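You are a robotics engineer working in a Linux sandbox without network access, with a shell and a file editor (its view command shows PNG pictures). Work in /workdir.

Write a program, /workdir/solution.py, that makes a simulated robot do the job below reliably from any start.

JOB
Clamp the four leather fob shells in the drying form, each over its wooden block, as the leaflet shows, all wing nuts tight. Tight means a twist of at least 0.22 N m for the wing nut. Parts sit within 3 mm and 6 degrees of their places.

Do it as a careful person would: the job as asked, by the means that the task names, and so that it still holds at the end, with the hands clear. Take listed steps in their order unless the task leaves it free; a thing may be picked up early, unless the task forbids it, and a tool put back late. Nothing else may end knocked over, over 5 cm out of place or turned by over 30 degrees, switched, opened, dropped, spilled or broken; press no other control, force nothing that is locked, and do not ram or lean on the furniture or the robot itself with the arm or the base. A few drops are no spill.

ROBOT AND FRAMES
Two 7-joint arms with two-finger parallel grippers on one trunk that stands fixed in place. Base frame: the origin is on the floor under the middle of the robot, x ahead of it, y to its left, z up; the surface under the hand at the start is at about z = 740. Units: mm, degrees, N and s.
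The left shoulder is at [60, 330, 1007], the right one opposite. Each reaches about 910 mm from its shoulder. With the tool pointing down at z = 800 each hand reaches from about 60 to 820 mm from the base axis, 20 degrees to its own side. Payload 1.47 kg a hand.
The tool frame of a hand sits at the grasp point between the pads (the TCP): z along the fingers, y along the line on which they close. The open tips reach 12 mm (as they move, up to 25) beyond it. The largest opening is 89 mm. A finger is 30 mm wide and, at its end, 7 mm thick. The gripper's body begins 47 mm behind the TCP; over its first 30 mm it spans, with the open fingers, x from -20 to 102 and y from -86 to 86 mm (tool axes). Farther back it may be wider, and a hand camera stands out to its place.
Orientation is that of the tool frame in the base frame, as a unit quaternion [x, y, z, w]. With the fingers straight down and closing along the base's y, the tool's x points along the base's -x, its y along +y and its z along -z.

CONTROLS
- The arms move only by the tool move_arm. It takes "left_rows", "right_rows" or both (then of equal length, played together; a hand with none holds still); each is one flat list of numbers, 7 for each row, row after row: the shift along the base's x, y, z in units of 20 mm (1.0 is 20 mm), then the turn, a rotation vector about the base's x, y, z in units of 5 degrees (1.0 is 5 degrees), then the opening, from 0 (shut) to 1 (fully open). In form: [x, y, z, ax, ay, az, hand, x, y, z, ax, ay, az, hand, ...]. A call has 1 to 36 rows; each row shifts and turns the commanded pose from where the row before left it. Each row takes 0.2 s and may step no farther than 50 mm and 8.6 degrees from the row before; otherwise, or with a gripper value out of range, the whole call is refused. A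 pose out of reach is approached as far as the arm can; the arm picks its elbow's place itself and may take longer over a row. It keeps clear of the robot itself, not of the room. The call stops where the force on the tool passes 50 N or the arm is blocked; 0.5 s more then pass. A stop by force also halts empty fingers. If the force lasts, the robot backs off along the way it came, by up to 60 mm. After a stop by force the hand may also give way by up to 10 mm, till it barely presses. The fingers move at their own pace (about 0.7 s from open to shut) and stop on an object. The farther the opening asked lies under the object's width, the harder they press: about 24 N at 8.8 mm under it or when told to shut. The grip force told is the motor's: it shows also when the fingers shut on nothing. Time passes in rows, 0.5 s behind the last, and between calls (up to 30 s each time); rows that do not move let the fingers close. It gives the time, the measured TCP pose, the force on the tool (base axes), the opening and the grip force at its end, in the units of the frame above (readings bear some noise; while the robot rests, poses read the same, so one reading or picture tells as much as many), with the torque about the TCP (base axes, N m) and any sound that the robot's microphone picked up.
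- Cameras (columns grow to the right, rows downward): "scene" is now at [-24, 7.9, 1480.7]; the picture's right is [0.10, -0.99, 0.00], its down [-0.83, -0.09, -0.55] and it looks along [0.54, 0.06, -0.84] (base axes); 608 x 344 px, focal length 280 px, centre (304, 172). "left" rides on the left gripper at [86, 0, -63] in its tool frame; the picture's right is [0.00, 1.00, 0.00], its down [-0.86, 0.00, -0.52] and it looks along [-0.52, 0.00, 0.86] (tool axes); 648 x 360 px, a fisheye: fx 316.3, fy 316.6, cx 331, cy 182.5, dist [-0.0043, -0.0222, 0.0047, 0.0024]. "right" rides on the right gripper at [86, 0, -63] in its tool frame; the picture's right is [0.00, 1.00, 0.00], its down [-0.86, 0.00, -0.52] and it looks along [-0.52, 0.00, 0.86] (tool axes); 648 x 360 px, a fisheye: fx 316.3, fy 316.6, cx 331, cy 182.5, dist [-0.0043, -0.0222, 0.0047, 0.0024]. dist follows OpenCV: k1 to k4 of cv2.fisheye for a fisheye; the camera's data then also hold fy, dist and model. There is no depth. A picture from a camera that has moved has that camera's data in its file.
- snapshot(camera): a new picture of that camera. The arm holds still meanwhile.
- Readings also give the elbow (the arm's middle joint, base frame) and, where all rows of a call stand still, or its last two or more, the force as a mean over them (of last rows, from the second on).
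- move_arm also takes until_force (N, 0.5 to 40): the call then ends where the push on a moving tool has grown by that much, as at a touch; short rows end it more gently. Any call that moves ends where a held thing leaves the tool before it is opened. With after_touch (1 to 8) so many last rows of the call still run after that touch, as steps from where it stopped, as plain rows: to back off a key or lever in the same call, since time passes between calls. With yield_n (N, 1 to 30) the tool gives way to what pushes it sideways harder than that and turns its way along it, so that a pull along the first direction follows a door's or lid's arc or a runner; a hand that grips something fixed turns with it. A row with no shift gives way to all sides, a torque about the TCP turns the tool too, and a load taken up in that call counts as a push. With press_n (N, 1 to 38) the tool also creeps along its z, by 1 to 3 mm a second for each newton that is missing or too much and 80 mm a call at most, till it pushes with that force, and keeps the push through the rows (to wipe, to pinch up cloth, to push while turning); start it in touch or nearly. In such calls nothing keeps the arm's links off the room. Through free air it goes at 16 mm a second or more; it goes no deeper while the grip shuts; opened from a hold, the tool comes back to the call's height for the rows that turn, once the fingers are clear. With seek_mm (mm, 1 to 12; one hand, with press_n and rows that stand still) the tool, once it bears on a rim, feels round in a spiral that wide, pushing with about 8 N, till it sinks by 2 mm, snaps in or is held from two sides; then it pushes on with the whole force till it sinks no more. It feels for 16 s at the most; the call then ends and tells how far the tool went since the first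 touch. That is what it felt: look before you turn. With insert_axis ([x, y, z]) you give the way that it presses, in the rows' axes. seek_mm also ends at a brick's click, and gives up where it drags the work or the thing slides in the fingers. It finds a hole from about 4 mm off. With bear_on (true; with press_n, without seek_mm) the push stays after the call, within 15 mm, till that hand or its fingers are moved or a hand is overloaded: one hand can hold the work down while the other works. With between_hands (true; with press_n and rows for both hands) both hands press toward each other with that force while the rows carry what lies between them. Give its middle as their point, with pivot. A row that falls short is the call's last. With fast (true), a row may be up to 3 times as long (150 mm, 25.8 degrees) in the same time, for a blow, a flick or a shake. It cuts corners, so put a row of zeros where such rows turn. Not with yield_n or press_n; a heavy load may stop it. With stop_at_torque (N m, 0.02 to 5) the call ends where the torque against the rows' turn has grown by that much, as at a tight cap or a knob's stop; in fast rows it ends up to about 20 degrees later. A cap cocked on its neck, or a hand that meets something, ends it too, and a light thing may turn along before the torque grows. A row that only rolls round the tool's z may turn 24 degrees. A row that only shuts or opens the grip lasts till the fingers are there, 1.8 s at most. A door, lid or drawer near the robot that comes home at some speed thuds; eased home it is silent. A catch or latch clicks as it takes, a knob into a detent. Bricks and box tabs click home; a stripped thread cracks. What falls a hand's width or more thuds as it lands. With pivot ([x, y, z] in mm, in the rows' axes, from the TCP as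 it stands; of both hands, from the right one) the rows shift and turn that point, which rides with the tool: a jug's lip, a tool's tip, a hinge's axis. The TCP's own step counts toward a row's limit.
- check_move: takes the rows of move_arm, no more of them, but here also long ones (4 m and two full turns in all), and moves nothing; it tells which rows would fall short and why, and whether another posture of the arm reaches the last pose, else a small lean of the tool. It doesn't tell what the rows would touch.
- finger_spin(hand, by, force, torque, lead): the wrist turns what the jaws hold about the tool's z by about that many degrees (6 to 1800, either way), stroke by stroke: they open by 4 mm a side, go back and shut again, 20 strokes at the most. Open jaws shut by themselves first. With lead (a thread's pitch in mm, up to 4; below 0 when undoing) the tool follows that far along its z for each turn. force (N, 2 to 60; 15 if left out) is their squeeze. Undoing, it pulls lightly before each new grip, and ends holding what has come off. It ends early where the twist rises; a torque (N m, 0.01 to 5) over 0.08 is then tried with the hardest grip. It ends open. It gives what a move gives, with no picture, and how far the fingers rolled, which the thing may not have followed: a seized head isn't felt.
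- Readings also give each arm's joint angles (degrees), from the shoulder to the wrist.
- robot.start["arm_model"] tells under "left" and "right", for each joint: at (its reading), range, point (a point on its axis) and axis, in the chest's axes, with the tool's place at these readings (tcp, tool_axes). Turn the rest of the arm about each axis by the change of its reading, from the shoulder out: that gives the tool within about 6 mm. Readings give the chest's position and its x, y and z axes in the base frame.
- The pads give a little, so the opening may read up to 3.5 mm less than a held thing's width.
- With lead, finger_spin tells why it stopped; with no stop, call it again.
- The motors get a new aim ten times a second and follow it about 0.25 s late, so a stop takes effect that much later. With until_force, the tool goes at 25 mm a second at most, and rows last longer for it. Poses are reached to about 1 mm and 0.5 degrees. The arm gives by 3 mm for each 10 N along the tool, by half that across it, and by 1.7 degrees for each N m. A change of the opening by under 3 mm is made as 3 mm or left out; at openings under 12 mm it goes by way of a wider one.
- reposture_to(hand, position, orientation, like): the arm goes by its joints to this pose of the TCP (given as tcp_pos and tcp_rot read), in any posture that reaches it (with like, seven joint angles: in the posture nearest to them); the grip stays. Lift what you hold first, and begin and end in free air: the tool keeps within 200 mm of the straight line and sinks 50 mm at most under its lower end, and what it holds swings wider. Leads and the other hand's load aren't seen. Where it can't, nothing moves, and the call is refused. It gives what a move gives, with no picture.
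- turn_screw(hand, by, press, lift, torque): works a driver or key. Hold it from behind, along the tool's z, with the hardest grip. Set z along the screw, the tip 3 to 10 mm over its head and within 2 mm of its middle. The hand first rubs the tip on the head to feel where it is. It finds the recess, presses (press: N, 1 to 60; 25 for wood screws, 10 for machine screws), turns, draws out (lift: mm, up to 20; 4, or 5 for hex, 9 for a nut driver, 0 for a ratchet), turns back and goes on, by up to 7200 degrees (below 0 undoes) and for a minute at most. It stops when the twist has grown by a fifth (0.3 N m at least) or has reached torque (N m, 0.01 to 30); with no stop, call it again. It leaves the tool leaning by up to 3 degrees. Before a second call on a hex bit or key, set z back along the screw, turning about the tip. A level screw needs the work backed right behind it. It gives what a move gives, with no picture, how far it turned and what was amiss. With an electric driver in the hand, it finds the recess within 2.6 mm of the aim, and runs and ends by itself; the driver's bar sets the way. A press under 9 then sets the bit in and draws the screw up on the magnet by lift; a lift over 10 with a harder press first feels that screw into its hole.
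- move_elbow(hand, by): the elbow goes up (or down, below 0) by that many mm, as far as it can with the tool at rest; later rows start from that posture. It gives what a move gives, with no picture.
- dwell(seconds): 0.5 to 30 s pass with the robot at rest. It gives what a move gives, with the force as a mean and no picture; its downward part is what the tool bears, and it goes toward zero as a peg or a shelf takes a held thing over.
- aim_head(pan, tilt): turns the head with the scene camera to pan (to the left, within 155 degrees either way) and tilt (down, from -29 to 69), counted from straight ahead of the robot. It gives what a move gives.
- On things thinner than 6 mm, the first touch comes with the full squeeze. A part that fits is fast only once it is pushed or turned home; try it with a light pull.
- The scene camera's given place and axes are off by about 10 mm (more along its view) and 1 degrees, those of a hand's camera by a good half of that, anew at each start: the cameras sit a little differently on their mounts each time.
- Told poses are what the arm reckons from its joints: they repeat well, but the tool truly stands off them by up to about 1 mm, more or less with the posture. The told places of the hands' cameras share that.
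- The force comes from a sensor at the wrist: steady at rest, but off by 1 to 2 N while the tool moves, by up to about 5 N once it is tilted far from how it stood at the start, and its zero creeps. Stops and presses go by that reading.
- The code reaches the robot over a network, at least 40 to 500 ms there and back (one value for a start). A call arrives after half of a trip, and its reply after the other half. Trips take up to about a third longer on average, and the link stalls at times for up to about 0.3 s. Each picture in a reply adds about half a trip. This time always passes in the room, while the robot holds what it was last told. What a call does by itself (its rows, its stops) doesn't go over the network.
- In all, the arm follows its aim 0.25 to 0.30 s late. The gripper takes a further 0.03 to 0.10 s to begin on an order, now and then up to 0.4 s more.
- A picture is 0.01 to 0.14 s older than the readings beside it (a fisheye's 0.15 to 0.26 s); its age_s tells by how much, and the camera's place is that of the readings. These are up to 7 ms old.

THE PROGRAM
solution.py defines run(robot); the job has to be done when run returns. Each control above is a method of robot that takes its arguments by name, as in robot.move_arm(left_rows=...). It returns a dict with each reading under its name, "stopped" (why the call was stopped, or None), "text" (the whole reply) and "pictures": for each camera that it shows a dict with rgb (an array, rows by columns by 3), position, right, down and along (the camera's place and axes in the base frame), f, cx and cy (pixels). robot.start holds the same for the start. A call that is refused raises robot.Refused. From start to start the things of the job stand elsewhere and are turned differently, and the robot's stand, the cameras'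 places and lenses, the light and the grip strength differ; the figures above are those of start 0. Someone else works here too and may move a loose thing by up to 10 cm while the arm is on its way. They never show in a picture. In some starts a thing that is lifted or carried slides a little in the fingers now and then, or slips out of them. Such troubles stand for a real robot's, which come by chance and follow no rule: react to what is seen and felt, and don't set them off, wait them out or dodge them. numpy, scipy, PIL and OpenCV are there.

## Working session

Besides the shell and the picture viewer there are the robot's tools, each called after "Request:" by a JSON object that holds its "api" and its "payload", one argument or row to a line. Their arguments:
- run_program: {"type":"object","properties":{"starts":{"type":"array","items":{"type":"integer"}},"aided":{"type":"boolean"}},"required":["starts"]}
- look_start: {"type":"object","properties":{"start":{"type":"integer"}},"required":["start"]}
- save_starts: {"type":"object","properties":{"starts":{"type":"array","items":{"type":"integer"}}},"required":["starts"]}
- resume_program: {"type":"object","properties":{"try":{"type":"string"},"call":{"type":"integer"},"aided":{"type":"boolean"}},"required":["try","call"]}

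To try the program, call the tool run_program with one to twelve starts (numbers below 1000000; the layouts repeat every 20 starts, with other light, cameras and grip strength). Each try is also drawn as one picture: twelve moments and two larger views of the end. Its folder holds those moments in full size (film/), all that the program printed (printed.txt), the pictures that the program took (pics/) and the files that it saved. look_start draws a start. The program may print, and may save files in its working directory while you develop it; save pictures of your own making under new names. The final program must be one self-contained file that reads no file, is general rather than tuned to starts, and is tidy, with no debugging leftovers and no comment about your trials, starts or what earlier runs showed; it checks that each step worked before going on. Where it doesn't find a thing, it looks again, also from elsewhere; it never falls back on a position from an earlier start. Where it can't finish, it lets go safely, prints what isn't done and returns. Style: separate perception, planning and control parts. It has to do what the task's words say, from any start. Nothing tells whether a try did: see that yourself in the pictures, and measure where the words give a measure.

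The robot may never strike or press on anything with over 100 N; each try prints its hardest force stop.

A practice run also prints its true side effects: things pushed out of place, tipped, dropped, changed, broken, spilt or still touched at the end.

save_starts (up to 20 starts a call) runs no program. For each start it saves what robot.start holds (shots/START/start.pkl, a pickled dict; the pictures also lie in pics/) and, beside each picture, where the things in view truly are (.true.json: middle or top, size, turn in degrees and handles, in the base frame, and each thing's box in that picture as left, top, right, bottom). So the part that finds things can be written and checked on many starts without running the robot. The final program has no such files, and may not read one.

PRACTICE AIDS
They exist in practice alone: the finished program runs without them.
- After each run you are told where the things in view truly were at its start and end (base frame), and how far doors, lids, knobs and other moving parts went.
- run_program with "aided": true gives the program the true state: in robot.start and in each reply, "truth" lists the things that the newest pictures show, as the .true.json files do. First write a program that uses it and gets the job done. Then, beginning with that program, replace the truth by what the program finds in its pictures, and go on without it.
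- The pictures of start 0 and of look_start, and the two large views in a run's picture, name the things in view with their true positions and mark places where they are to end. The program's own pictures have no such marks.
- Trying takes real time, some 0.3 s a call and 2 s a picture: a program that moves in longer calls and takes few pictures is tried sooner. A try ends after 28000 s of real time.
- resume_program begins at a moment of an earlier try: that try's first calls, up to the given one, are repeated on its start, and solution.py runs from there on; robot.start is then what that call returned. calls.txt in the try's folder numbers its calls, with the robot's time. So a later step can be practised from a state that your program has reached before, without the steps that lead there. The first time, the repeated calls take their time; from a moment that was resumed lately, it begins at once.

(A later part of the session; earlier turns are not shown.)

```bash
cd /workdir && cat src/a_geometry.py src/b_shapes.py
```

```text
"""Clamp four leather fob shells in the drying form.

The leaflet's order: blocks on their pins, shells over the blocks, clamp frame, washers, wing nuts.
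Parts of this file: geometry, shapes, perception, planning, control, the job.
Units are mm, degrees and N. A pose is a 4 x 4 matrix in the base frame unless said otherwise.
"""
import contextlib
import copy
import functools
import itertools
from dataclasses import dataclass

import cv2
import numpy as np
from scipy.spatial.transform import Rotation

# ======================================================================================
# Geometry
# ======================================================================================

X, Y, Z = np.eye(3)


def turn(axis, degrees):
    return Rotation.from_rotvec(np.radians(degrees) * np.asarray(axis, float)).as_matrix()


def from_rotvec(degrees):
    return cv2.Rodrigues(np.radians(np.asarray(degrees, float)))[0]


def to_rotvec(rotation):
    return np.degrees(Rotation.from_matrix(rotation).as_rotvec())


def pose(place=(0, 0, 0), rotation=None):
    result = np.eye(4)
    result[:3, 3] = place
    if rotation is not None:
        result[:3, :3] = rotation
    return result


def level_pose(x, y, z, yaw=0.0):
    return pose((x, y, z), turn(Z, yaw))


def inverse(T):
    return pose(-T[:3, :3].T @ T[:3, 3], T[:3, :3].T)


def carry(T, points):
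    return np.asarray(points, float) @ T[:3, :3].T + T[:3, 3]


def shifted(T, shift):
    return pose(T[:3, 3] + shift, T[:3, :3])


def nudged(T, step):
    """T shifted by step[:3] and turned about its origin by step[3:], both along the outer axes."""
    return pose(T[:3, 3] + step[:3], from_rotvec(step[3:6]) @ T[:3, :3])


def difference(to, start):
    """The step that takes start to `to`, as nudged() reads it."""
    return np.r_[to[:3, 3] - start[:3, 3], to_rotvec(to[:3, :3] @ start[:3, :3].T)]


def norm(vector):
    return float(np.linalg.norm(vector))


def unit(vectors):
    return np.divide(vectors, np.linalg.norm(vectors, axis=-1, keepdims=True) + 1e-12)


def wrap(degrees):
    return (degrees + 180.0) % 360.0 - 180.0


def azimuth(vector):
    return float(np.degrees(np.arctan2(vector[1], vector[0])))


def heading_vector(degrees):
    return turn(Z, degrees)[:, 0]


def angle_between(a, b):
    return float(np.degrees(np.arccos(np.clip(unit(a) @ unit(b), -1, 1))))


def tilt(T):
    return angle_between(T[:3, 2], Z)


def swing(a, b):
    """The smallest rotation that takes direction a to direction b."""
    return turn(unit(np.cross(a, b) + 1e-6 * X), angle_between(a, b))


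def apart(A, B):
    """Level distance between two poses."""
    return norm(A[:2, 3] - B[:2, 3])



# ======================================================================================
# Shapes: what the parts look like and where they belong
# ======================================================================================

# Kinds of edge: a body's outline, the rim of a bright face, an engraved line, a corner of polished metal,
# a dark hole, a shaded wall.
OUTLINE, RIM, LINE, GLINT, HOLE, SHADE = range(6)


def outline(circles, grow=0.0, step=2.5):
    """Points and outward normals round the convex hull of circles (x, y, r), given anticlockwise."""
    circles = np.array(circles, float)
    sides = [0.0]
    if len(circles) > 1:
        runs = np.roll(circles, -1, 0) - circles
        sides = np.arctan2(runs[:, 1], runs[:, 0]) - np.arccos(-runs[:, 2] / np.hypot(runs[:, 0], runs[:, 1]))
    points, normals = [], []
    for i, (x, y, r) in enumerate(circles):
        sweep = (sides[i] - sides[i - 1]) % (2 * np.pi) or 2 * np.pi
        count = int(max(sweep * r / step, sweep * 3) + 1)
        angles = sides[i - 1] + sweep * (np.arange(count) + 0.5) / count
        normals.append(np.c_[np.cos(angles), np.sin(angles)])
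        points.append((x, y) + (r + grow) * normals[-1])
        if len(circles) > 1:
            side = np.array([np.cos(sides[i]), np.sin(sides[i])])
            ends = [c[:2] + (c[2] + grow) * side for c in (circles[i], circles[(i + 1) % len(circles)])]
            count = int(norm(ends[1] - ends[0]) / step + 1)
            points.append(np.linspace(*ends, 2 * count + 1)[1::2])
            normals.append(np.tile(side, (count, 1)))
    return np.vstack(points), np.vstack(normals)


def oblong(length, width, radius):
    corners = ((1, 1), (-1, 1), (-1, -1), (1, -1))
    return [(i * (length / 2 - radius), j * (width / 2 - radius), radius) for i, j in corners]


def disc(radius, x=0.0, y=0.0):
    return [(x, y, radius)]


def placed(circles, T):
    return [(*carry(T, (x, y, 0))[:2], r) for x, y, r in circles]


def at_height(points, z):
    return np.c_[points, np.full(len(points), z)]


def solid(circles, profile):
    """A convex body as a stack of outlines; the profile lists (height, growth)."""
    return np.vstack([at_height(outline(circles, grow)[0], z) for z, grow in profile])


def box(xs, ys, zs, step=1000.0):
    """The corners of a box, or points all through it at about the given step."""
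    runs = [np.linspace(low, high, int(np.ceil((high - low) / step)) + 1) for low, high in (xs, ys, zs)]
    return np.array(list(itertools.product(*runs)))


def domed(bottom, top, fillet, grow=0.0):
    angles = np.radians([0, 20, 40, 60, 75, 90])
    return [(bottom, grow)] + [(top - fillet * (1 - np.sin(a)), grow - fillet * (1 - np.cos(a))) for a in angles]


def mark(circles, z, style, grow=0.0, face=1, cut_out=False, step=2.5, axes=np.eye(3)):
    """An edge round a flat face, as rows of point, outward direction, the face's normal, and style."""
    points, normals = outline(circles, grow, step)
    vectors = at_height(points, z), at_height(-normals if cut_out else normals, 0), at_height(0 * points, face)
    return np.column_stack([rows @ axes.T for rows in vectors] + [np.full(len(points), style)])


@dataclass(eq=False)
class Shape:
    """Convex bodies, the edges that show on them, and how the thing lies and is held."""

    name: str
    colour: np.ndarray
    bodies: list
    marks: list = ()
    drawn: list = None  # The bodies whose outlines show; all, if left out.
    dome: np.ndarray = None  # A body that shows dark against the others too.
    sunk_to: float = -np.inf  # No outline shows below this height.
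    period: float = 360  # It looks the same after this turn about its z.
    usual_sides: tuple = ((0, 0, -1),)  # The sides on which it is laid out,
    other_sides: tuple = ()  # and those on which it may land.
    topple: float = 70  # Let go at this tilt or less, it falls upright.
    on_side: tuple = ()  # The best tilt at which to let it go so that it stays on its side, and the slack in that.
    waist: tuple = (0, 0, 0)  # The point between the pads,
    grip_height: float = 0  # the height of the fingertips over its foot,
    closings: tuple = ((90, 0),)  # and the headings along which the fingers may close, with their costs.

    def __post_init__(self):
        self.drawn = self.bodies if self.drawn is None else self.drawn
        self.marks = np.vstack([np.zeros((0, 10)), *self.marks])
        self.points = np.vstack(self.bodies)
        self.middle = (self.points.min(0) + self.points.max(0)) / 2
        self.radius = np.linalg.norm(self.points[:, :2], axis=1).max()

    def bottom(self, T):
        return carry(T, self.points)[:, 2].min()

    def centre(self, T):
        return carry(T, self.middle)

    def resting(self, rotation, level, place=(0, 0)):
        """The pose in which the shape, so turned, rests on that level with its middle over the place."""
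        T = pose(-rotation @ self.middle, rotation)
        return shifted(T, (place[0], place[1], level - self.bottom(T)))

    def twins(self, T):
        """The poses in which the shape looks just as it does at T."""
        return [T @ level_pose(0, 0, 0, yaw) for yaw in np.arange(0, 360, self.period)]

    def twin_nearest(self, T, other):
        return max(self.twins(T), key=lambda twin: twin[:3, 0] @ other[:3, 0])


# Colours are (log red / green, log green / blue), counted from the colour of the mat.
MAT, GREY, WOOD, TAN, BROWN, BRASS = np.array(
    [(0, 0), (0.19, -0.14), (0.37, 0.21), (0.38, 0.14), (0.54, 0.10), (0.43, 0.62)])

FOOTPRINT = {"square": oblong(52, 33, 7), "oval": [(-10.0, 0, 17.4), (16.6, 0, 13.0)]}
PIN_OFFSET = {"square": 10.0, "oval": 15.0}
PERIOD = {"square": 180, "oval": 360}
WAIST = {"square": (0, 0, 7), "oval": (-8, 0, 7)}
LONG_SIDES = {"square": ((0, 1, 0),), "oval": ((0.17, 1, 0), (0.17, -1, 0))}

# The origin of the base is in the middle of its top face, that of every other shape in its underside.
BASE_THICKNESS, FLANGE, FRAME_THICKNESS, WASHER_THICKNESS = 16.0, 3.0, 10.0, 4.0
PIN_RADIUS, PIN_HEIGHT, STUD_HEIGHT, BLOCK_HEIGHT, SHELL_HEIGHT = 2.6, 10.0, 29.2, 14.0, 17.0
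HUB_RADIUS, HUB_HEIGHT, WING_SPAN, WING_THICKNESS, LEAD_IN, THREAD_PITCH = 8.3, 11.0, 38.0, 3.4, 5.0, 1.25
FRAME_TOP = FLANGE + FRAME_THICKNESS
WASHER_TOP = FRAME_TOP + WASHER_THICKNESS
SEATS = [("oval", level_pose(44, -34, 0)), ("square", level_pose(45, 34, 0)),
         ("oval", level_pose(-44, 34, 0, 180)), ("square", level_pose(-45, -34, 0))]
STUDS = [(108, 45), (-108, -45), (108, -45), (-108, 45)]


def block_shape(form):
    marks = [mark(disc(3.1, x), z, HOLE, face=face, step=1.0)
             for x in (-PIN_OFFSET[form], PIN_OFFSET[form]) for z, face in ((BLOCK_HEIGHT, 1), (0, -1))]
    return Shape(form + " block", WOOD, [solid(FOOTPRINT[form], domed(0, BLOCK_HEIGHT, 5.3))], marks,
                 period=PERIOD[form], other_sides=((0, 0, 1), *LONG_SIDES[form]), topple=60, on_side=(92, 2),
                 waist=WAIST[form], grip_height=3.5, closings=((90, 0), (0, 3)))


def shell_shape(form):
    flange = solid(FOOTPRINT[form], [(0, 13.1), (FLANGE, 13.1)])
    dome = solid(FOOTPRINT[form], [(FLANGE, 4.3)] + domed(FLANGE, SHELL_HEIGHT, 8.0, 3.0))
    hollow = mark(FOOTPRINT[form], 0, HOLE, grow=0.5, face=-1)
    return Shape(form + " shell", BROWN if form == "square" else TAN, [flange, dome], [hollow], dome=dome,
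                 period=PERIOD[form], other_sides=((0, 0, 1),), topple=73,
                 waist=WAIST[form], grip_height=1.0, closings=((90, 0), (0, 3)))


def stud_body(x, y):
    return solid(disc(3.9, x, y), [(0, 0), (STUD_HEIGHT - 0.8, 0), (STUD_HEIGHT, -0.7)])


def base_shape():
    plate = oblong(260, 150, 0.3)
    pins = [solid(placed(disc(PIN_RADIUS, x), seat), domed(0, PIN_HEIGHT, 1.5))
            for form, seat in SEATS for x in (-PIN_OFFSET[form], PIN_OFFSET[form])]
    marks = [mark(plate, 0, RIM, step=3.0)] + [mark(placed(FOOTPRINT[form], seat), 0, LINE) for form, seat in SEATS]
    bodies = [solid(plate, [(-BASE_THICKNESS, 0), (0, 0)])] + pins + [stud_body(x, y) for x, y in STUDS]
    return Shape("base", GREY, bodies, marks, drawn=pins, period=180)


def frame_shape():
    plate, top = oblong(250, 135, 7.7), FRAME_THICKNESS
    knob = solid(disc(10.5), [(top, -2), (top + 13, 0), (top + 28, 0)])
    marks = [mark(plate, top, RIM, step=3.0)]
    marks += [mark(placed(FOOTPRINT[form], seat), top, RIM, grow=4.6, cut_out=True) for form, seat in SEATS]
    marks += [mark(disc(4.6, x, y), top, RIM, cut_out=True) for x, y in STUDS]
    return Shape("frame", GREY, [solid(plate, [(0, 0), (top, 0)]), knob], marks, drawn=[], period=180,
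                 grip_height=top + 5, closings=((90, 0), (60, 2), (120, 2), (0, 4)))


def washer_shape():
    body = solid(disc(12.1), [(0, -0.4), (0.5, 0), (WASHER_THICKNESS - 0.5, 0), (WASHER_THICKNESS, -0.4)])
    holes = [mark(disc(4.5), z, HOLE, face=face, step=1.0) for z, face in ((WASHER_THICKNESS, 1), (0, -1))]
    return Shape("washer", BRASS, [body], holes, period=30, other_sides=((0, 1, -1.2), (0, 1, -0.45)),
                 grip_height=-1.5, closings=tuple((heading, 0) for heading in range(0, 180, 30)))


def nut_shape():
    wing = np.array([(7, 3.2), (10.6, 3.2), (17.3, 9.8), (19, 13), (19, 19.4), (16.6, 22), (12.4, 22),
                     (10.4, 20.5), (6.4, 11.5)])
    half = WING_THICKNESS / 2
    wings = [np.vstack([np.c_[side * wing[:, 0], np.full(len(wing), y), wing[:, 1]] for y in (-half, half)])
             for side in (-1, 1)]
    hub = solid(disc(HUB_RADIUS), [(0, 0), (HUB_HEIGHT, -0.2)])
    ends = [mark(disc(radius), z, GLINT, face=face, cut_out=radius < 5, step=1.2)
            for radius in (4.3, HUB_RADIUS - 0.3) for z, face in ((HUB_HEIGHT - 0.3, 1), (0, -1))]
    flanks = np.vstack([mark(at_height(wing, 0), half * face, GLINT, face=face, axes=turn(Z, yaw) @ turn(X, 90))
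                        for face in (1, -1) for yaw in (0, 180)])
    marks = ends + [flanks[np.abs(flanks[:, 0]) > HUB_RADIUS]]
    return Shape("wing nut", GREY, [hub] + wings, marks, period=180,
                 usual_sides=((0, 0, -1), (0, 1, 0), (0, 1, 0.6)), other_sides=((0, 0, 1),), topple=28,
                 on_side=(90, 20), waist=(0, 0, 16), grip_height=8.0, closings=((0, 0),))


def leaflet_shape():
    """A sheet that leans back on a prop; the origin is in the middle of its foot, and x points behind it."""
    half, run, height, depth = 212, 153, 265, 205
    sheet = np.array([(x, y, z) for y in (-half, half) for x, z in ((0, 0), (run, height))], float)
    slices = [box((run * low, depth), (-half, half), (height * low, height * (low + 0.025)))
              for low in np.arange(0, 1, 0.025)]
    return Shape("leaflet", GREY, slices, drawn=[sheet])


BLOCK = {form: block_shape(form) for form in FOOTPRINT}
SHELL = {form: shell_shape(form) for form in FOOTPRINT}
BASE, FRAME, WASHER, NUT, LEAFLET = base_shape(), frame_shape(), washer_shape(), nut_shape(), leaflet_shape()
STUD = Shape("stud", GREY, [stud_body(0, 0)], [mark(disc(3.2), STUD_HEIGHT, OUTLINE, step=1.0)], sunk_to=WASHER_TOP + 2)
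FITTINGS = Shape("pins and studs", GREY, BASE.bodies[1:])
SMALL_PARTS = [*BLOCK.values(), *SHELL.values(), WASHER, NUT]


@dataclass(eq=False)
class Place:
    """Where a part belongs in the base's frame, and how far over that it meets what guides it."""

    shape: Shape
    pose: np.ndarray
    entry: float
    on_stud: bool = False

    def poses(self):
        return (WASHER if self.on_stud else self.shape).twins(self.pose)


STEPS = {
    "blocks": [Place(BLOCK[form], seat, PIN_HEIGHT) for form, seat in SEATS],
    "shells": [Place(SHELL[form], seat, BLOCK_HEIGHT) for form, seat in SEATS],
    "frame": [Place(FRAME, level_pose(0, 0, FLANGE), STUD_HEIGHT - FLANGE)],
    "washers": [Place(WASHER, level_pose(x, y, FRAME_TOP), STUD_HEIGHT - FRAME_TOP, True) for x, y in STUDS],
    "wing nuts": [Place(NUT, level_pose(x, y, STUD_HEIGHT - LEAD_IN), LEAD_IN, True) for x, y in STUDS],
}
PLACES = [place for step in STEPS.values() for place in step]

FULL_GAP = 88.8


def fingertip(gap):
    """How far the tips reach beyond the TCP: the fingers swing on arms."""
    return float(np.interp(gap, (0, 18, 27, 40, 53, 71, 89), (24.4, 25.2, 25.0, 24.1, 22.5, 18.3, 12.3)))


@functools.lru_cache(None)
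def finger_bodies(gap, step=1000.0):
    """The two fingers in the tool frame."""
    tip, half = fingertip(gap), gap / 2
    finger = [box((-15, 15), (half, half + 7), (tip - 24, tip), step),
              box((-15, 15), (half, half + 13), (tip - 52, tip - 22), 2 * step),
              box((-18, 18), (max(half - 12, 0), half + 24), (-50, tip - 50), 3 * step)]
    return finger + [body * (1, -1, 1) for body in finger]


def finger_points(gap):
    return np.vstack(finger_bodies(round(gap), 5.0))


# The hand behind its fingers, in the tool frame: linkage, camera, palm and wrist.
HAND_POINTS = np.vstack([box((-20, 20), (-78, 78), (-85, -47), 16), box((62, 102), (-24, 24), (-90, -47), 12),
                         box((-42, 42), (-68, 68), (-150, -85), 22), box((-50, 50), (-50, 50), (-300, -150), 25)])
```

```bash
cd /workdir && cat src/c_perception.py
```

```text
# ======================================================================================
# Perception: shapes are found by colour, then laid onto the edges in the pictures
# ======================================================================================

CAMERA_MOUNT = pose((86.1, 0, -63), turn(Y, -31.15) @ turn(Z, 90))

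# Spreads of a guessed pose: x, y, z in mm, turns about them in degrees.
LOOSE = (10, 10, 5, 8, 8, 15)
LEVEL = (20, 20, 1, 0.01, 0.01, 6)


def blur(image, sigma):
    return cv2.GaussianBlur(image, (0, 0), sigma)


def sample(image, pixels):
    pixels = pixels.astype(np.float32)
    return cv2.remap(image, pixels[..., 0], pixels[..., 1], cv2.INTER_LINEAR, borderMode=cv2.BORDER_REPLICATE)


def fill_hull(image, pixels, value):
    cv2.fillConvexPoly(image, cv2.convexHull(np.round(pixels).astype(np.int32)), value)


def round_kernel(size):
    return cv2.getStructuringElement(cv2.MORPH_ELLIPSE, (size, size))


class Grid:
    """A level map whose columns run along x and whose rows run along y."""

    def __init__(self, low, high, cell):
        self.low, self.cell = np.array(low[:2], float), cell
        self.columns, self.rows = ((np.array(high[:2]) - self.low) / cell + 1).astype(int)

    def pixels(self, points):
        return (np.asarray(points)[..., :2] - self.low) / self.cell

    def places(self, pixels):
        return np.asarray(pixels) * self.cell + self.low

    def all_places(self, z):
        places = self.places(np.dstack(np.meshgrid(np.arange(self.columns), np.arange(self.rows))))
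        return np.dstack([places, np.full(places.shape[:2], z)])


TABLE_HEIGHT = 740.0
WORK_AREA = Grid((330, -450), (800, 450), 5.0)


class Optics:
    """What is learnt about one camera: how it sits on its mount, and how it shows the mat."""

    def __init__(self):
        self.correction = np.eye(4)
        self.mat_samples = []

    def learn_mat(self, tones):
        """Take a sample of the mat's colour from tones of the work area, where it is the least red of large things."""
        colours = tones[tones[:, 0] > np.log(30), 1:]
        if len(colours) > 1000:
            colour = np.median(colours[colours[:, 0] <= np.quantile(colours[:, 0], 0.15)], axis=0)
            for _ in range(3):
                colour = np.median(colours[np.linalg.norm(colours - colour, axis=1) < 0.08], axis=0)
            self.mat_samples.append(colour)

    @property
    def mat_colour(self):
        return np.median(self.mat_samples or [(-0.13, 0.24)], axis=0)


class View:
    """One picture with its camera. The gap of the fingers is given for a hand's camera."""

    def __init__(self, picture, optics, gap=None):
        axes = np.column_stack([picture["right"], picture["down"], picture["along"]])
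        self.told = pose(picture["position"], Rotation.from_matrix(axes).as_matrix())
        self.tool = self.told @ inverse(CAMERA_MOUNT)
        self.optics, self.gap = optics, gap
        self.focal = np.array([picture["f"], picture.get("fy", picture["f"])])
        self.centre = np.array([picture["cx"], picture["cy"]])
        self.fisheye = picture["dist"] if picture.get("model") == "fisheye" else None
        self.rgb = blur(picture["rgb"].astype(np.float32), 0.7)
        self.glare = self.rgb[..., 1] > 245
        self.rgb *= max(95 / (self.rgb.mean() + 1), 1)
        self.size = np.array(self.rgb.shape[1::-1])
        logs = np.log(blur(self.rgb, 0.7) + 4)
        self.tones = np.dstack([logs[..., 1], logs[..., 0] - logs[..., 1], logs[..., 1] - logs[..., 2]])
        if len(optics.mat_samples) < 7:
            tones, known = self.from_above(WORK_AREA, TABLE_HEIGHT)
            optics.learn_mat(tones[known])
        self.tones[..., 1:] -= optics.mat_colour
        self.tones[..., 2] = np.minimum(self.tones[..., 2], BRASS[1])  # Cameras differ widely in how deep yellow shows.

    @property
    def camera(self):
        return self.told @ self.optics.correction

    @property
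    def eye(self):
        return self.camera[:3, 3]

    def project(self, points, camera=None):
        camera = self.camera if camera is None else camera
        seen = (np.asarray(points) - camera[:3, 3]) @ camera[:3, :3]
        if self.fisheye is None:
            return seen[..., :2] / np.maximum(seen[..., 2:], 1) * self.focal + self.centre
        radius = np.linalg.norm(seen[..., :2], axis=-1, keepdims=True) + 1e-9
        angle = np.arctan2(radius, seen[..., 2:])
        bent = angle * np.polyval(np.r_[self.fisheye[::-1], 1], np.minimum(angle, 1.4) ** 2)
        return seen[..., :2] * bent / radius * self.focal + self.centre

    def on_level(self, pixels, z):
        """Where the lines of sight through these pixels meet the level z."""
        plane = (np.asarray(pixels, float) - self.centre) / self.focal
        bent = np.linalg.norm(plane, axis=-1, keepdims=True) + 1e-9
        angle = np.arctan(bent)
        if self.fisheye is not None:
            for _ in range(8):
                angle = bent / np.polyval(np.r_[self.fisheye[::-1], 1], angle ** 2)
        rays = np.concatenate([plane * np.sin(angle) / bent, np.cos(angle)], -1) @ self.camera[:3, :3].T
        return self.eye + rays * (z - self.eye[2]) / np.minimum(rays[..., 2:], -1e-3)

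    def hidden(self, covers=()):
        """Mask of what the picture's border, the fingers and the covers (shape, pose) hide."""
        mask = np.ones(self.size[::-1], np.uint8)
        mask[1:-1, 1:-1] = 0
        bodies = [carry(T, body) for shape, T in covers for body in shape.bodies]
        if self.gap is not None:
            bodies += [carry(self.tool, body) for body in finger_bodies(round(self.gap))]
            columns, rows = np.meshgrid(np.arange(self.size[0]), np.arange(self.size[1]))
            mask[np.hypot(columns - self.centre[0], rows - self.centre[1]) > self.focal[0]] = 1
        for body in bodies:
            fill_hull(mask, self.project(body), 1)
        return cv2.dilate(mask, round_kernel(7)).astype(np.float32)

    def from_above(self, grid, z, covers=()):
        """The tones of the level z on a grid, and where they are known."""
        pixels = self.project(grid.all_places(z))
        return sample(self.tones, pixels), sample(self.hidden(covers), pixels) < 0.5


class Overhead:
    """A view redrawn as from straight above its camera, true to scale on the level z."""

    def __init__(self, view, grid, z, covers):
        self.eye, self.grid, self.z = view.eye, grid, z
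        self.tones, self.known = view.from_above(grid, z, covers)
        scaled = self.tones * np.float32((1, 3, 2))
        dx, dy = (cv2.Sobel(scaled, -1, i, 1 - i) / 8 for i in (1, 0))
        across = [np.linalg.norm(dx * np.cos(a) + dy * np.sin(a), axis=2) for a in np.arange(8) * np.pi / 8]
        edges = [np.tanh(np.maximum(across[k] - across[k - 4], 0) / 0.05).astype(np.float32) for k in range(8)]
        self.edges = np.array([np.where(self.known, blur(cv2.dilate(edge, round_kernel(3)), 0.7), np.float32(0.25))
                               for edge in edges])

    def project(self, points):
        return self.grid.pixels(self.eye + (points - self.eye) * (self.z - self.eye[2]) / (points - self.eye)[..., 2:])

    def likeness(self, colour, radius):
        """How much of the colour there is near each cell, from 0 to 1."""
        like = np.exp(-0.5 * np.square((self.tones[..., 1:] - colour) / 0.09).sum(2)) * self.known
        size = radius / self.grid.cell
        return cv2.dilate(blur(like.astype(np.float32), size / 5), round_kernel(int(size / 3) * 2 + 1))


def edge_normals(corners):
    sides = np.roll(corners, -1, 0) - corners
    return unit(np.c_[sides[:, 1], -sides[:, 0]])


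def mirrors_ceiling(sight, normals):
    """Whether polished faces, seen from the directions `sight`, show the bright ceiling rather than the table."""
    facing = (sight * normals).sum(1)
    return (facing > 0) & (2 * facing * normals[:, 2] > sight[:, 2])


def visible_marks(shape, T, view):
    """The marks that face the view, as rows of point, normal in the picture, and style."""
    points, styles = shape.marks[:, :3], shape.marks[:, 9]
    places, outward, faces = carry(T, points), shape.marks[:, 3:6] @ T[:3, :3].T, shape.marks[:, 6:9] @ T[:3, :3].T
    sight = unit(view.eye - places)
    contrast = np.where(styles == GLINT, 1 * mirrors_ceiling(sight, faces) - mirrors_ceiling(sight, outward), 1)
    tangents = view.project(places + 0.1 * np.cross(faces, outward)) - view.project(places)
    normals = unit(np.c_[-tangents[:, 1], tangents[:, 0]]) * contrast[:, None]
    return np.c_[points, normals, styles][((sight * faces).sum(1) > 0.3) & (contrast != 0)]


def contour(shape, T, view, step=3.0):
    """The shape's edges as the view would show them: points of the shape, normals in the picture, styles."""
    hulls = []
    for body in shape.drawn:
        pixels = view.project(carry(T, body))
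        order = cv2.convexHull(pixels.astype(np.float32), returnPoints=False)[:, 0]
        hulls.append((body[order], pixels[order]))
    rows, from_top = [], (view.eye - T[:3, 3]) @ T[:3, 2] > 0
    for body, (points, corners) in zip(shape.drawn, hulls):
        lengths = np.linalg.norm(np.roll(corners, -1, 0) - corners, axis=1)
        run = np.r_[0, np.cumsum(lengths)]
        along = np.arange(step / 2, run[-1], step)
        side = np.searchsorted(run, along) - 1
        share = ((along - run[side]) / lengths[side])[:, None]
        between = points[side] + share * (np.roll(points, -1, 0) - points)[side]
        pixels = corners[side] + share * (np.roll(corners, -1, 0) - corners)[side]
        outside = np.ones(len(side), bool)
        for _, other in hulls:
            if other is not corners:
                normals = edge_normals(other)
                outside &= (pixels @ normals.T - (other * normals).sum(1)).max(1) > 1
        shown = (outside | (body is shape.dome and from_top)) & (between[:, 2] > shape.sunk_to)
        rows.append(np.c_[between, edge_normals(corners)[side], np.where(outside, OUTLINE, SHADE)][shown])
    rows.append(visible_marks(shape, T, view))
    rows = np.vstack(rows)
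    return rows[:, :3], rows[:, 3:5], rows[:, 5].astype(int)


class Edges:
    """For each visible point of a shape's contour, the best edge of the picture within `reach` pixels."""

    def __init__(self, shape, T, view, hidden, reach):
        points, normals, styles = contour(shape, T, view)
        pixels = view.project(carry(T, points))
        visible = sample(hidden, pixels[:, None])[:, 0] < 0.5 if len(points) else np.zeros(0, bool)
        self.view, self.total = view, len(points)
        self.points, self.normals, self.styles = points[visible], normals[visible], styles[visible]
        self.found, self.strength = pixels[visible], np.zeros(visible.sum())
        if visible.any():
            self._search(reach)

    def _search(self, reach):
        offsets = np.arange(-reach - 2.5, reach + 2.51, 0.5)
        colours = sample(self.view.rgb, self.found[:, None] + offsets[:, None] * self.normals[:, None])
        colours /= colours.mean(1, keepdims=True) + 12
        change = colours[:, 6:-2] - colours[:, 2:-6]
        brighter = change.mean(2)
        hue = np.hypot(change[..., 0] - change[..., 1], 0.7 * (change[..., 1] - change[..., 2]))
        groove = ((colours[:, 8:] + colours[:, :-8]) / 2 - colours[:, 4:-4]).mean(2)
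        slope, contrast = (colours[:, 8:] - colours[:, :-8]).mean(2), np.hypot(brighter, 3 * hue)
        by_style = [contrast, -brighter, 2 * groove, 3 * hue - brighter, brighter, slope]
        response = np.choose(self.styles[:, None], by_style)
        offsets = offsets[4:-4]
        peak = (response[:, 1:-1] >= response[:, :-2]) & (response[:, 1:-1] > response[:, 2:])
        merit = np.where(peak, response[:, 1:-1], 0) * np.exp(-0.5 * (offsets[1:-1] / reach) ** 2)
        best, index = merit.argmax(1) + 1, np.arange(len(merit))
        before, top, after = (response[index, best + k] for k in (-1, 0, 1))
        fine = np.clip((after - before) / (2 * np.maximum(2 * top - before - after, 1e-6)), -1, 1)
        self.found = self.found + (offsets[best] + 0.5 * fine)[:, None] * self.normals
        self.strength = np.where(merit.max(1) > 0, np.clip((top - 0.025) / 0.1, 0, 1), 0)

    def misses(self, T, camera=None):
        return ((self.view.project(carry(T, self.points), camera) - self.found) * self.normals).sum(1)

    def agreement(self, T):
        return np.sqrt(self.strength) * np.exp(-0.5 * (self.misses(T) / np.where(self.styles == SHADE, 2, 1)) ** 2)


def robust_step(misses, weights, offset, spread, softness):
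    """Gauss-Newton step for misses(step), drawn toward -offset with the given spread."""
    step, probe = np.zeros(len(offset)), 0.02
    start = misses(step)
    slopes = np.column_stack([(misses(probe * axis) - start) / probe for axis in np.eye(len(step))])
    prior = np.diag(1 / np.square(np.asarray(spread, float)))
    for _ in range(6):
        weighted = slopes.T * weights / (1 + ((start + slopes @ step) / softness) ** 2)
        step = -np.linalg.solve(weighted @ slopes + prior, weighted @ start + prior @ offset)
    return step


class Sighting:
    """A fitted pose, with the shares of its outer and inner contour that lie on edges of the pictures."""

    def __init__(self, shape, T, quality=0.0, detail=0.0, visible=0.0, sight=Z):
        self.shape, self.pose, self.quality, self.detail, self.visible = shape, T, quality, detail, visible
        self.sight = sight  # The direction from which it was seen, along which the pose is least sure.

    @property
    def centre(self):
        return self.shape.centre(self.pose)

    def moved(self, shift):
        return Sighting(self.shape, shifted(self.pose, shift), self.quality, self.detail, self.visible, self.sight)

    @property
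    def merit(self):
        return self.quality * (0.6 + 0.4 * self.detail) * min(self.visible + 0.4, 1)


def fit(shape, guess, views, spread, reaches=(6, 4, 2, 2), covers=(), axes=np.eye(3), start=None):
    """Lay the shape onto the views. The spread of the guess is given along `axes`."""
    both_axes = np.kron(np.eye(2), axes)
    hidden = [view.hidden(covers) for view in views]
    T = guess if start is None else start
    for reach in reaches:
        edges = [Edges(shape, T, view, mask, reach) for view, mask in zip(views, hidden)]
        weights = np.concatenate([e.strength * np.where(e.styles == SHADE, 0.15, 1) for e in edges])
        step = robust_step(lambda s: np.concatenate([e.misses(nudged(T, both_axes @ s)) for e in edges]),
                           weights, both_axes.T @ difference(T, guess), spread, max(reach / 3, 0.7))
        T = nudged(T, both_axes @ step)
    agreements = [e.agreement(T) for e in edges]
    outer = [a[e.styles < HOLE] for a, e in zip(agreements, edges)]
    inner = np.concatenate([a[e.styles >= HOLE] for a, e in zip(agreements, edges)])
    return Sighting(shape, T, quality=min((a.mean() for a in outer if len(a) >= 10), default=0.0),
                    detail=inner.mean() if len(inner) >= 10 else 0.8,
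                    visible=max(len(e.points) / max(e.total, 1) for e in edges), sight=unit(views[-1].eye - T[:3, 3]))


def fit_thoroughly(shape, guess, views, spread, reaches=(6, 4, 2, 2), **options):
    """fit(), begun anew from jolts of the best pose so far, as edges that lie close are easily mistaken."""
    best = fit(shape, guess, views, spread, reaches, **options)
    jolts = np.diag([1.5, 1.5, 1.5, 7, 7, 7])
    for jolt in np.vstack([jolts, -jolts])[::-1]:
        if best.quality < 0.8:
            other = fit(shape, guess, views, spread, (3, 2, 2), start=nudged(best.pose, jolt), **options)
            best = other if other.merit > best.merit + 0.01 else best
    return best


def tempered(sighting, guess, view, covers):
    """The fitted pose, drawn back to the guess in each direction that only a few, far or slanting edges vouch for."""
    T = sighting.pose
    edges = Edges(sighting.shape, T, view, view.hidden(covers), 2)
    step = robust_step(lambda s: edges.misses(nudged(T, s)), edges.agreement(T), difference(T, guess),
                       (0.2, 0.2, 0.3, 0.01, 0.01, 0.2), softness=100)
    return nudged(T, step)


def search(shape, sides, view, middle, span, covers=(), count=16, yaws=None):
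    """Rough poses, best first, in which the shape may rest on one of the sides within the span round the middle."""
    z, tile = middle[2] + min(shape.middle[2], 7), 64
    cell = 1.4 * (view.eye[2] - z) / view.focal[0]
    margin, tiles = int(2.2 * shape.radius / cell + 8), int(2 * span / cell / tile + 1)
    half = (tiles * tile / 2 + margin) * cell
    grid = Grid(np.subtract(middle, half), np.add(middle, half), cell)
    top = Overhead(view, grid, z, covers)
    likeness = top.likeness(shape.colour, shape.radius)
    windows = np.lib.stride_tricks.sliding_window_view(top.edges, (tile, tile), axis=(1, 2))
    yaw_step = np.clip(np.degrees(4 * cell / shape.radius), 3, 20)
    rests = [shape.resting(turn(Z, yaw) @ swing(side, -Z), middle[2]) for side in sides
             for yaw in np.arange(*(yaws or (0, 360 if any(side[:2]) else shape.period)), yaw_step)]
    best, which = np.zeros(likeness.shape, np.float32), np.zeros(likeness.shape, int)
    for corner in margin + tile * np.array(list(np.ndindex(tiles, tiles))):
        area = np.s_[corner[1]:corner[1] + tile, corner[0]:corner[0] + tile]
        if likeness[area].max() < 0.3:
            continue
        scores = []
        for rest in rests:
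            T = shifted(rest, (*grid.places(corner + tile // 2), 0))
            points, normals, _ = contour(shape, T, top, step=2.0)
            keep = slice(None, None, len(points) // 120 + 1)
            starts = np.round(top.project(carry(T, points[keep]))).astype(int) - tile // 2
            columns, rows = np.clip(starts, 0, np.array(windows.shape[2:0:-1]) - 1).T
            direction = np.round(np.arctan2(normals[keep, 1], normals[keep, 0]) / (np.pi / 8)).astype(int) % 8
            scores.append(windows[direction, rows, columns].mean(0))
        best[area], which[area] = np.max(scores, 0) * np.minimum(likeness[area] / 0.4, 1), np.argmax(scores, 0)
    found = []
    while len(found) < count and best.max() > 0.3:
        row, column = np.unravel_index(best.argmax(), best.shape)
        found.append(shifted(rests[which[row, column]], (*grid.places((column, row)), 0)))
        cv2.circle(best, (int(column), int(row)), int(0.2 * shape.radius / cell + 2), 0, -1)
    return found


def looks_right(sighting, view, covers=(), on_table=False):
    """Whether the picture has the shape's colour within its outline.

    A wing nut shows it only where it glints. A washer may glare, and is no patch of a larger yellow thing.
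    """
    shape, mask = sighting.shape, np.zeros(view.size[::-1], np.uint8)
    for body in shape.bodies:
        fill_hull(mask, view.project(carry(sighting.pose, body)), 1)
    shown = view.hidden(covers) < 0.5
    inside = cv2.erode(mask, round_kernel(3)) > 0
    around = cv2.dilate(mask, round_kernel(31 if shape is WASHER else 15)) > cv2.dilate(mask, round_kernel(7))
    unlike = np.linalg.norm(view.tones[..., 1:] - shape.colour, axis=2)

    def share(pixels, area):
        return np.sum(pixels & area & shown) / max(np.sum(area & shown), 1)

    if shape is WASHER:
        return share((unlike < 0.3) | view.glare, inside) > 0.45 and share(unlike < 0.2, around) < 0.2
    if shape is NUT:
        return share(unlike < 0.14, inside) > 0.15 + 1.5 * on_table * share(unlike < 0.14, around)
    return share(unlike < 0.14, inside) > 0.45


def overlap(a, b):
    """Whether two sightings cannot both be true."""
    if (a.shape is FRAME) != (b.shape is FRAME):
        return False
    return norm((a.centre - b.centre)[:2]) < 0.55 * (a.shape.radius + b.shape.radius)


def distinct(sightings):
    """The best of each group of sightings that overlap."""
    kept = []
    for sighting in sorted(sightings, key=lambda s: -s.merit):
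        if not any(overlap(sighting, other) for other in kept):
            kept.append(sighting)
    return kept


def spot(shapes, view, middle, span, covers, any_side=True, on_table=True):
    """The loose parts that a view shows within the span round the middle, which also gives their level."""
    found = []
    for shape in shapes:
        sides = shape.usual_sides + (shape.other_sides if any_side else ())
        for T in search(shape, sides, view, middle, span, covers):
            sighting = fit(shape, T, [view], LOOSE, (4, 3, 2, 2), covers)
            if sighting.merit > 0.45 and looks_right(sighting, view, covers, on_table):
                found.append(sighting)
    return distinct(found)


def find_large(shape, view, middle, span, covers=(), yaws=None, spread=LEVEL):
    """The base, the frame or the leaflet in a view, or None."""
    guesses = search(shape, shape.usual_sides, view, middle, span, covers, yaws=yaws)
    found = [fit(shape, T, [view], spread, (8, 5, 3, 2), covers) for T in guesses]
    found = [s for s in found if s.merit > 0.4 and looks_right(s, view, covers)]
    return max(found, key=lambda s: s.merit, default=None)


def refit_leaflet(guess, view, covers):
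    """The leaflet's pose from a view of its foot, or the guess if that is not seen well."""
    starts = [guess @ pose((x, y, 0)) for x in (-30, -10, 10) for y in (-15, 15)]
    found = [fit(LEAFLET, guess, [view], (20, 20, 0.01, 0.01, 0.01, 2), (14, 8, 4, 2), covers, start=T) for T in starts]
    best = max(found, key=lambda s: s.quality)
    return best.pose if best.quality > 0.7 else guess


def find_stud(over, base_top, view, covers):
    """How far the stud stands from where it is expected, under the pose `over`."""
    guess = pose((*over[:2, 3], base_top))
    seen = fit_thoroughly(STUD, guess, [view], (0.7, 0.7, 0.1, 0.01, 0.01, 0.01), (3, 2, 2), covers=covers)
    return (seen.pose - guess)[:3, 3] * (1, 1, 0) * (seen.quality > 0.55 and seen.visible > 0.55)


def turned_over(shape, T):
    about_middle = pose(shape.middle, turn(X, 180)) @ pose(-shape.middle)
    return T @ about_middle


def identify(part, views, covers=()):
    """What lies where the part was seen, from close views, or None. Other parts and ways of lying are tried too."""

    def best_of(guesses):
        found = [fit(shape, T, views, LOOSE, (10, 6, 4, 2, 2), covers) for shape, T in guesses]
        found = [s for s in found if norm((s.centre - part.centre)[:2]) < 20 + part.shape.radius]
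        return max(found, key=lambda s: s.merit + 0.03 * (tilt(s.pose) < 35) + 0.05 * (s.shape is part.shape),
                   default=Sighting(part.shape, part.pose))

    best = best_of([(part.shape, part.pose)])
    if best.merit < 0.8:
        foot = (*part.centre[:2], part.shape.bottom(part.pose))
        guesses = [(shape, T) for shape in ([FRAME] if part.shape is FRAME else SMALL_PARTS)
                   for T in search(shape, shape.usual_sides + shape.other_sides, views[-1], foot, 30, count=5)]
        guesses += [(part.shape, shifted(part.pose, nearer * part.sight)) for nearer in (-12, 12, 24)]
        best = best_of([(best.shape, best.pose)] + guesses)
    shape = best.shape
    if (0, 0, 1) in shape.other_sides:
        best = best_of([(shape, best.pose), (shape, turned_over(shape, best.pose))])
    best = fit_thoroughly(best.shape, best.pose, views, LOOSE, (2, 2), covers=covers)
    if best.merit < 0.5 or not any(looks_right(best, view, covers) for view in views):
        return None
    if shape is WASHER and tilt(best.pose) > 90:
        best.pose = turned_over(shape, best.pose)
    return best


def fit_held(shape, grip, view):
    """The held part in the tool frame, given as `grip` before it may have slid or swung between the pads."""
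    guess, axes, pads = view.tool @ grip, view.tool[:3, :3], pose((0, 0, fingertip(view.gap) - 5))
    best = fit_thoroughly(shape, guess, [view], (1, 1.5, 2, 1.5, 4, 3), axes=axes)
    if best.merit < 0.72:
        for swung, slid in itertools.product((0, -12, 12, -25, 25), (0, 4, 9)):
            seed = view.tool @ pads @ pose((0, 0, slid), turn(Y, swung)) @ inverse(pads) @ grip
            other = fit(shape, seed, [view], (3, 1.5, 3, 1.5, 6, 3), axes=axes)
            if other.merit > best.merit + 0.05:
                best = other
    best.pose = inverse(view.tool) @ best.pose
    return best


def fit_in_place(shape, guess, view, covers):
    """A part that is expected in its place on the form."""
    return fit_thoroughly(shape, guess, [view], (1.5, 1.5, 1, 1.5, 1.5, 5), covers=covers)


def fit_on_stud(guess, view):
    """A wing nut on its stud, however far it may have turned from the guess."""
    spread, reaches = (1.5, 1.5, 2, 0.3, 0.3, 10), (10, 6, 4, 2, 2)
    best = fit_thoroughly(NUT, guess, [view], spread, reaches)
    if best.quality < 0.62:
        others = [fit(NUT, guess @ level_pose(0, 0, 0, yaw), [view], spread, reaches) for yaw in range(30, 151, 20)]
        best = max([best] + others, key=lambda s: s.quality + 0.05 * (s is best))
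    return best


def calibrate(views, seen, guess, height_spread):
    """Fit the camera's place on its mount, and the frame's pose, to views in which the frame was `seen`."""
    optics, T = views[0].optics, guess
    edges = [Edges(FRAME, FRAME.twin_nearest(S, T), view, view.hidden(), 3) for view, S in zip(views, seen)]
    for number, softness in enumerate((20, 6, 2, 1, 0.7, 0.7)):
        if number >= 3:
            edges = [Edges(FRAME, T, view, view.hidden(), 3) for view in views]

        def misses(step):
            correction = nudged(optics.correction, step[6:])
            return np.concatenate([e.misses(nudged(T, step[:6]), e.view.told @ correction) for e in edges])

        offset = np.r_[difference(T, guess), difference(optics.correction, np.eye(4))]
        spread = (30, 30, height_spread, 0.005, 0.005, 10, 5, 5, 5, 0.6, 0.6, 0.6)
        step = robust_step(misses, np.concatenate([e.strength for e in edges]), offset, spread, softness)
        T, optics.correction = nudged(T, step[:6]), nudged(optics.correction, step[6:])
    return Sighting(FRAME, T, min(e.agreement(T).mean() for e in edges if len(e.points)), 1.0, 1.0)


BOARD_HEIGHT, UNKNOWN_HEIGHT = 7.0, 30.0


def ground_heights(view, grid, table, covers=()):
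    """How high the ground may be over the table, told by its colour, and where the view shows it."""
    tones, known = view.from_above(grid, table, covers)
    tones = blur(tones, 1.0)
    lit = tones[..., 0] > np.log(20)
    mat = lit & (np.linalg.norm(tones[..., 1:] - MAT, axis=2) < 0.09)
    board = lit & (np.linalg.norm(tones[..., 1:] - WOOD, axis=2) < 0.16)
    heights = np.select([mat, board], [0, BOARD_HEIGHT], UNKNOWN_HEIGHT).astype(np.float32)
    thin_seams_removed = cv2.morphologyEx(heights, cv2.MORPH_OPEN, round_kernel(5))
    return np.maximum(thin_seams_removed, np.minimum(heights, BOARD_HEIGHT)), known


def table_corners(view, grid, table):
    """The corners of the rectangle round the mat."""
    heights, known = ground_heights(view, grid, table)
    mat = cv2.morphologyEx(((heights == 0) & known).astype(np.uint8), cv2.MORPH_OPEN, round_kernel(9))
    _, labels, stats, _ = cv2.connectedComponentsWithStats(mat)
    areas = stats[1:, cv2.CC_STAT_AREA]
    large = np.isin(labels, 1 + np.flatnonzero(areas > 0.05 * areas.max(initial=0)))
    if not large.any():
        return None
    return grid.places(cv2.boxPoints(cv2.minAreaRect(cv2.findNonZero(large.astype(np.uint8)))))
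```

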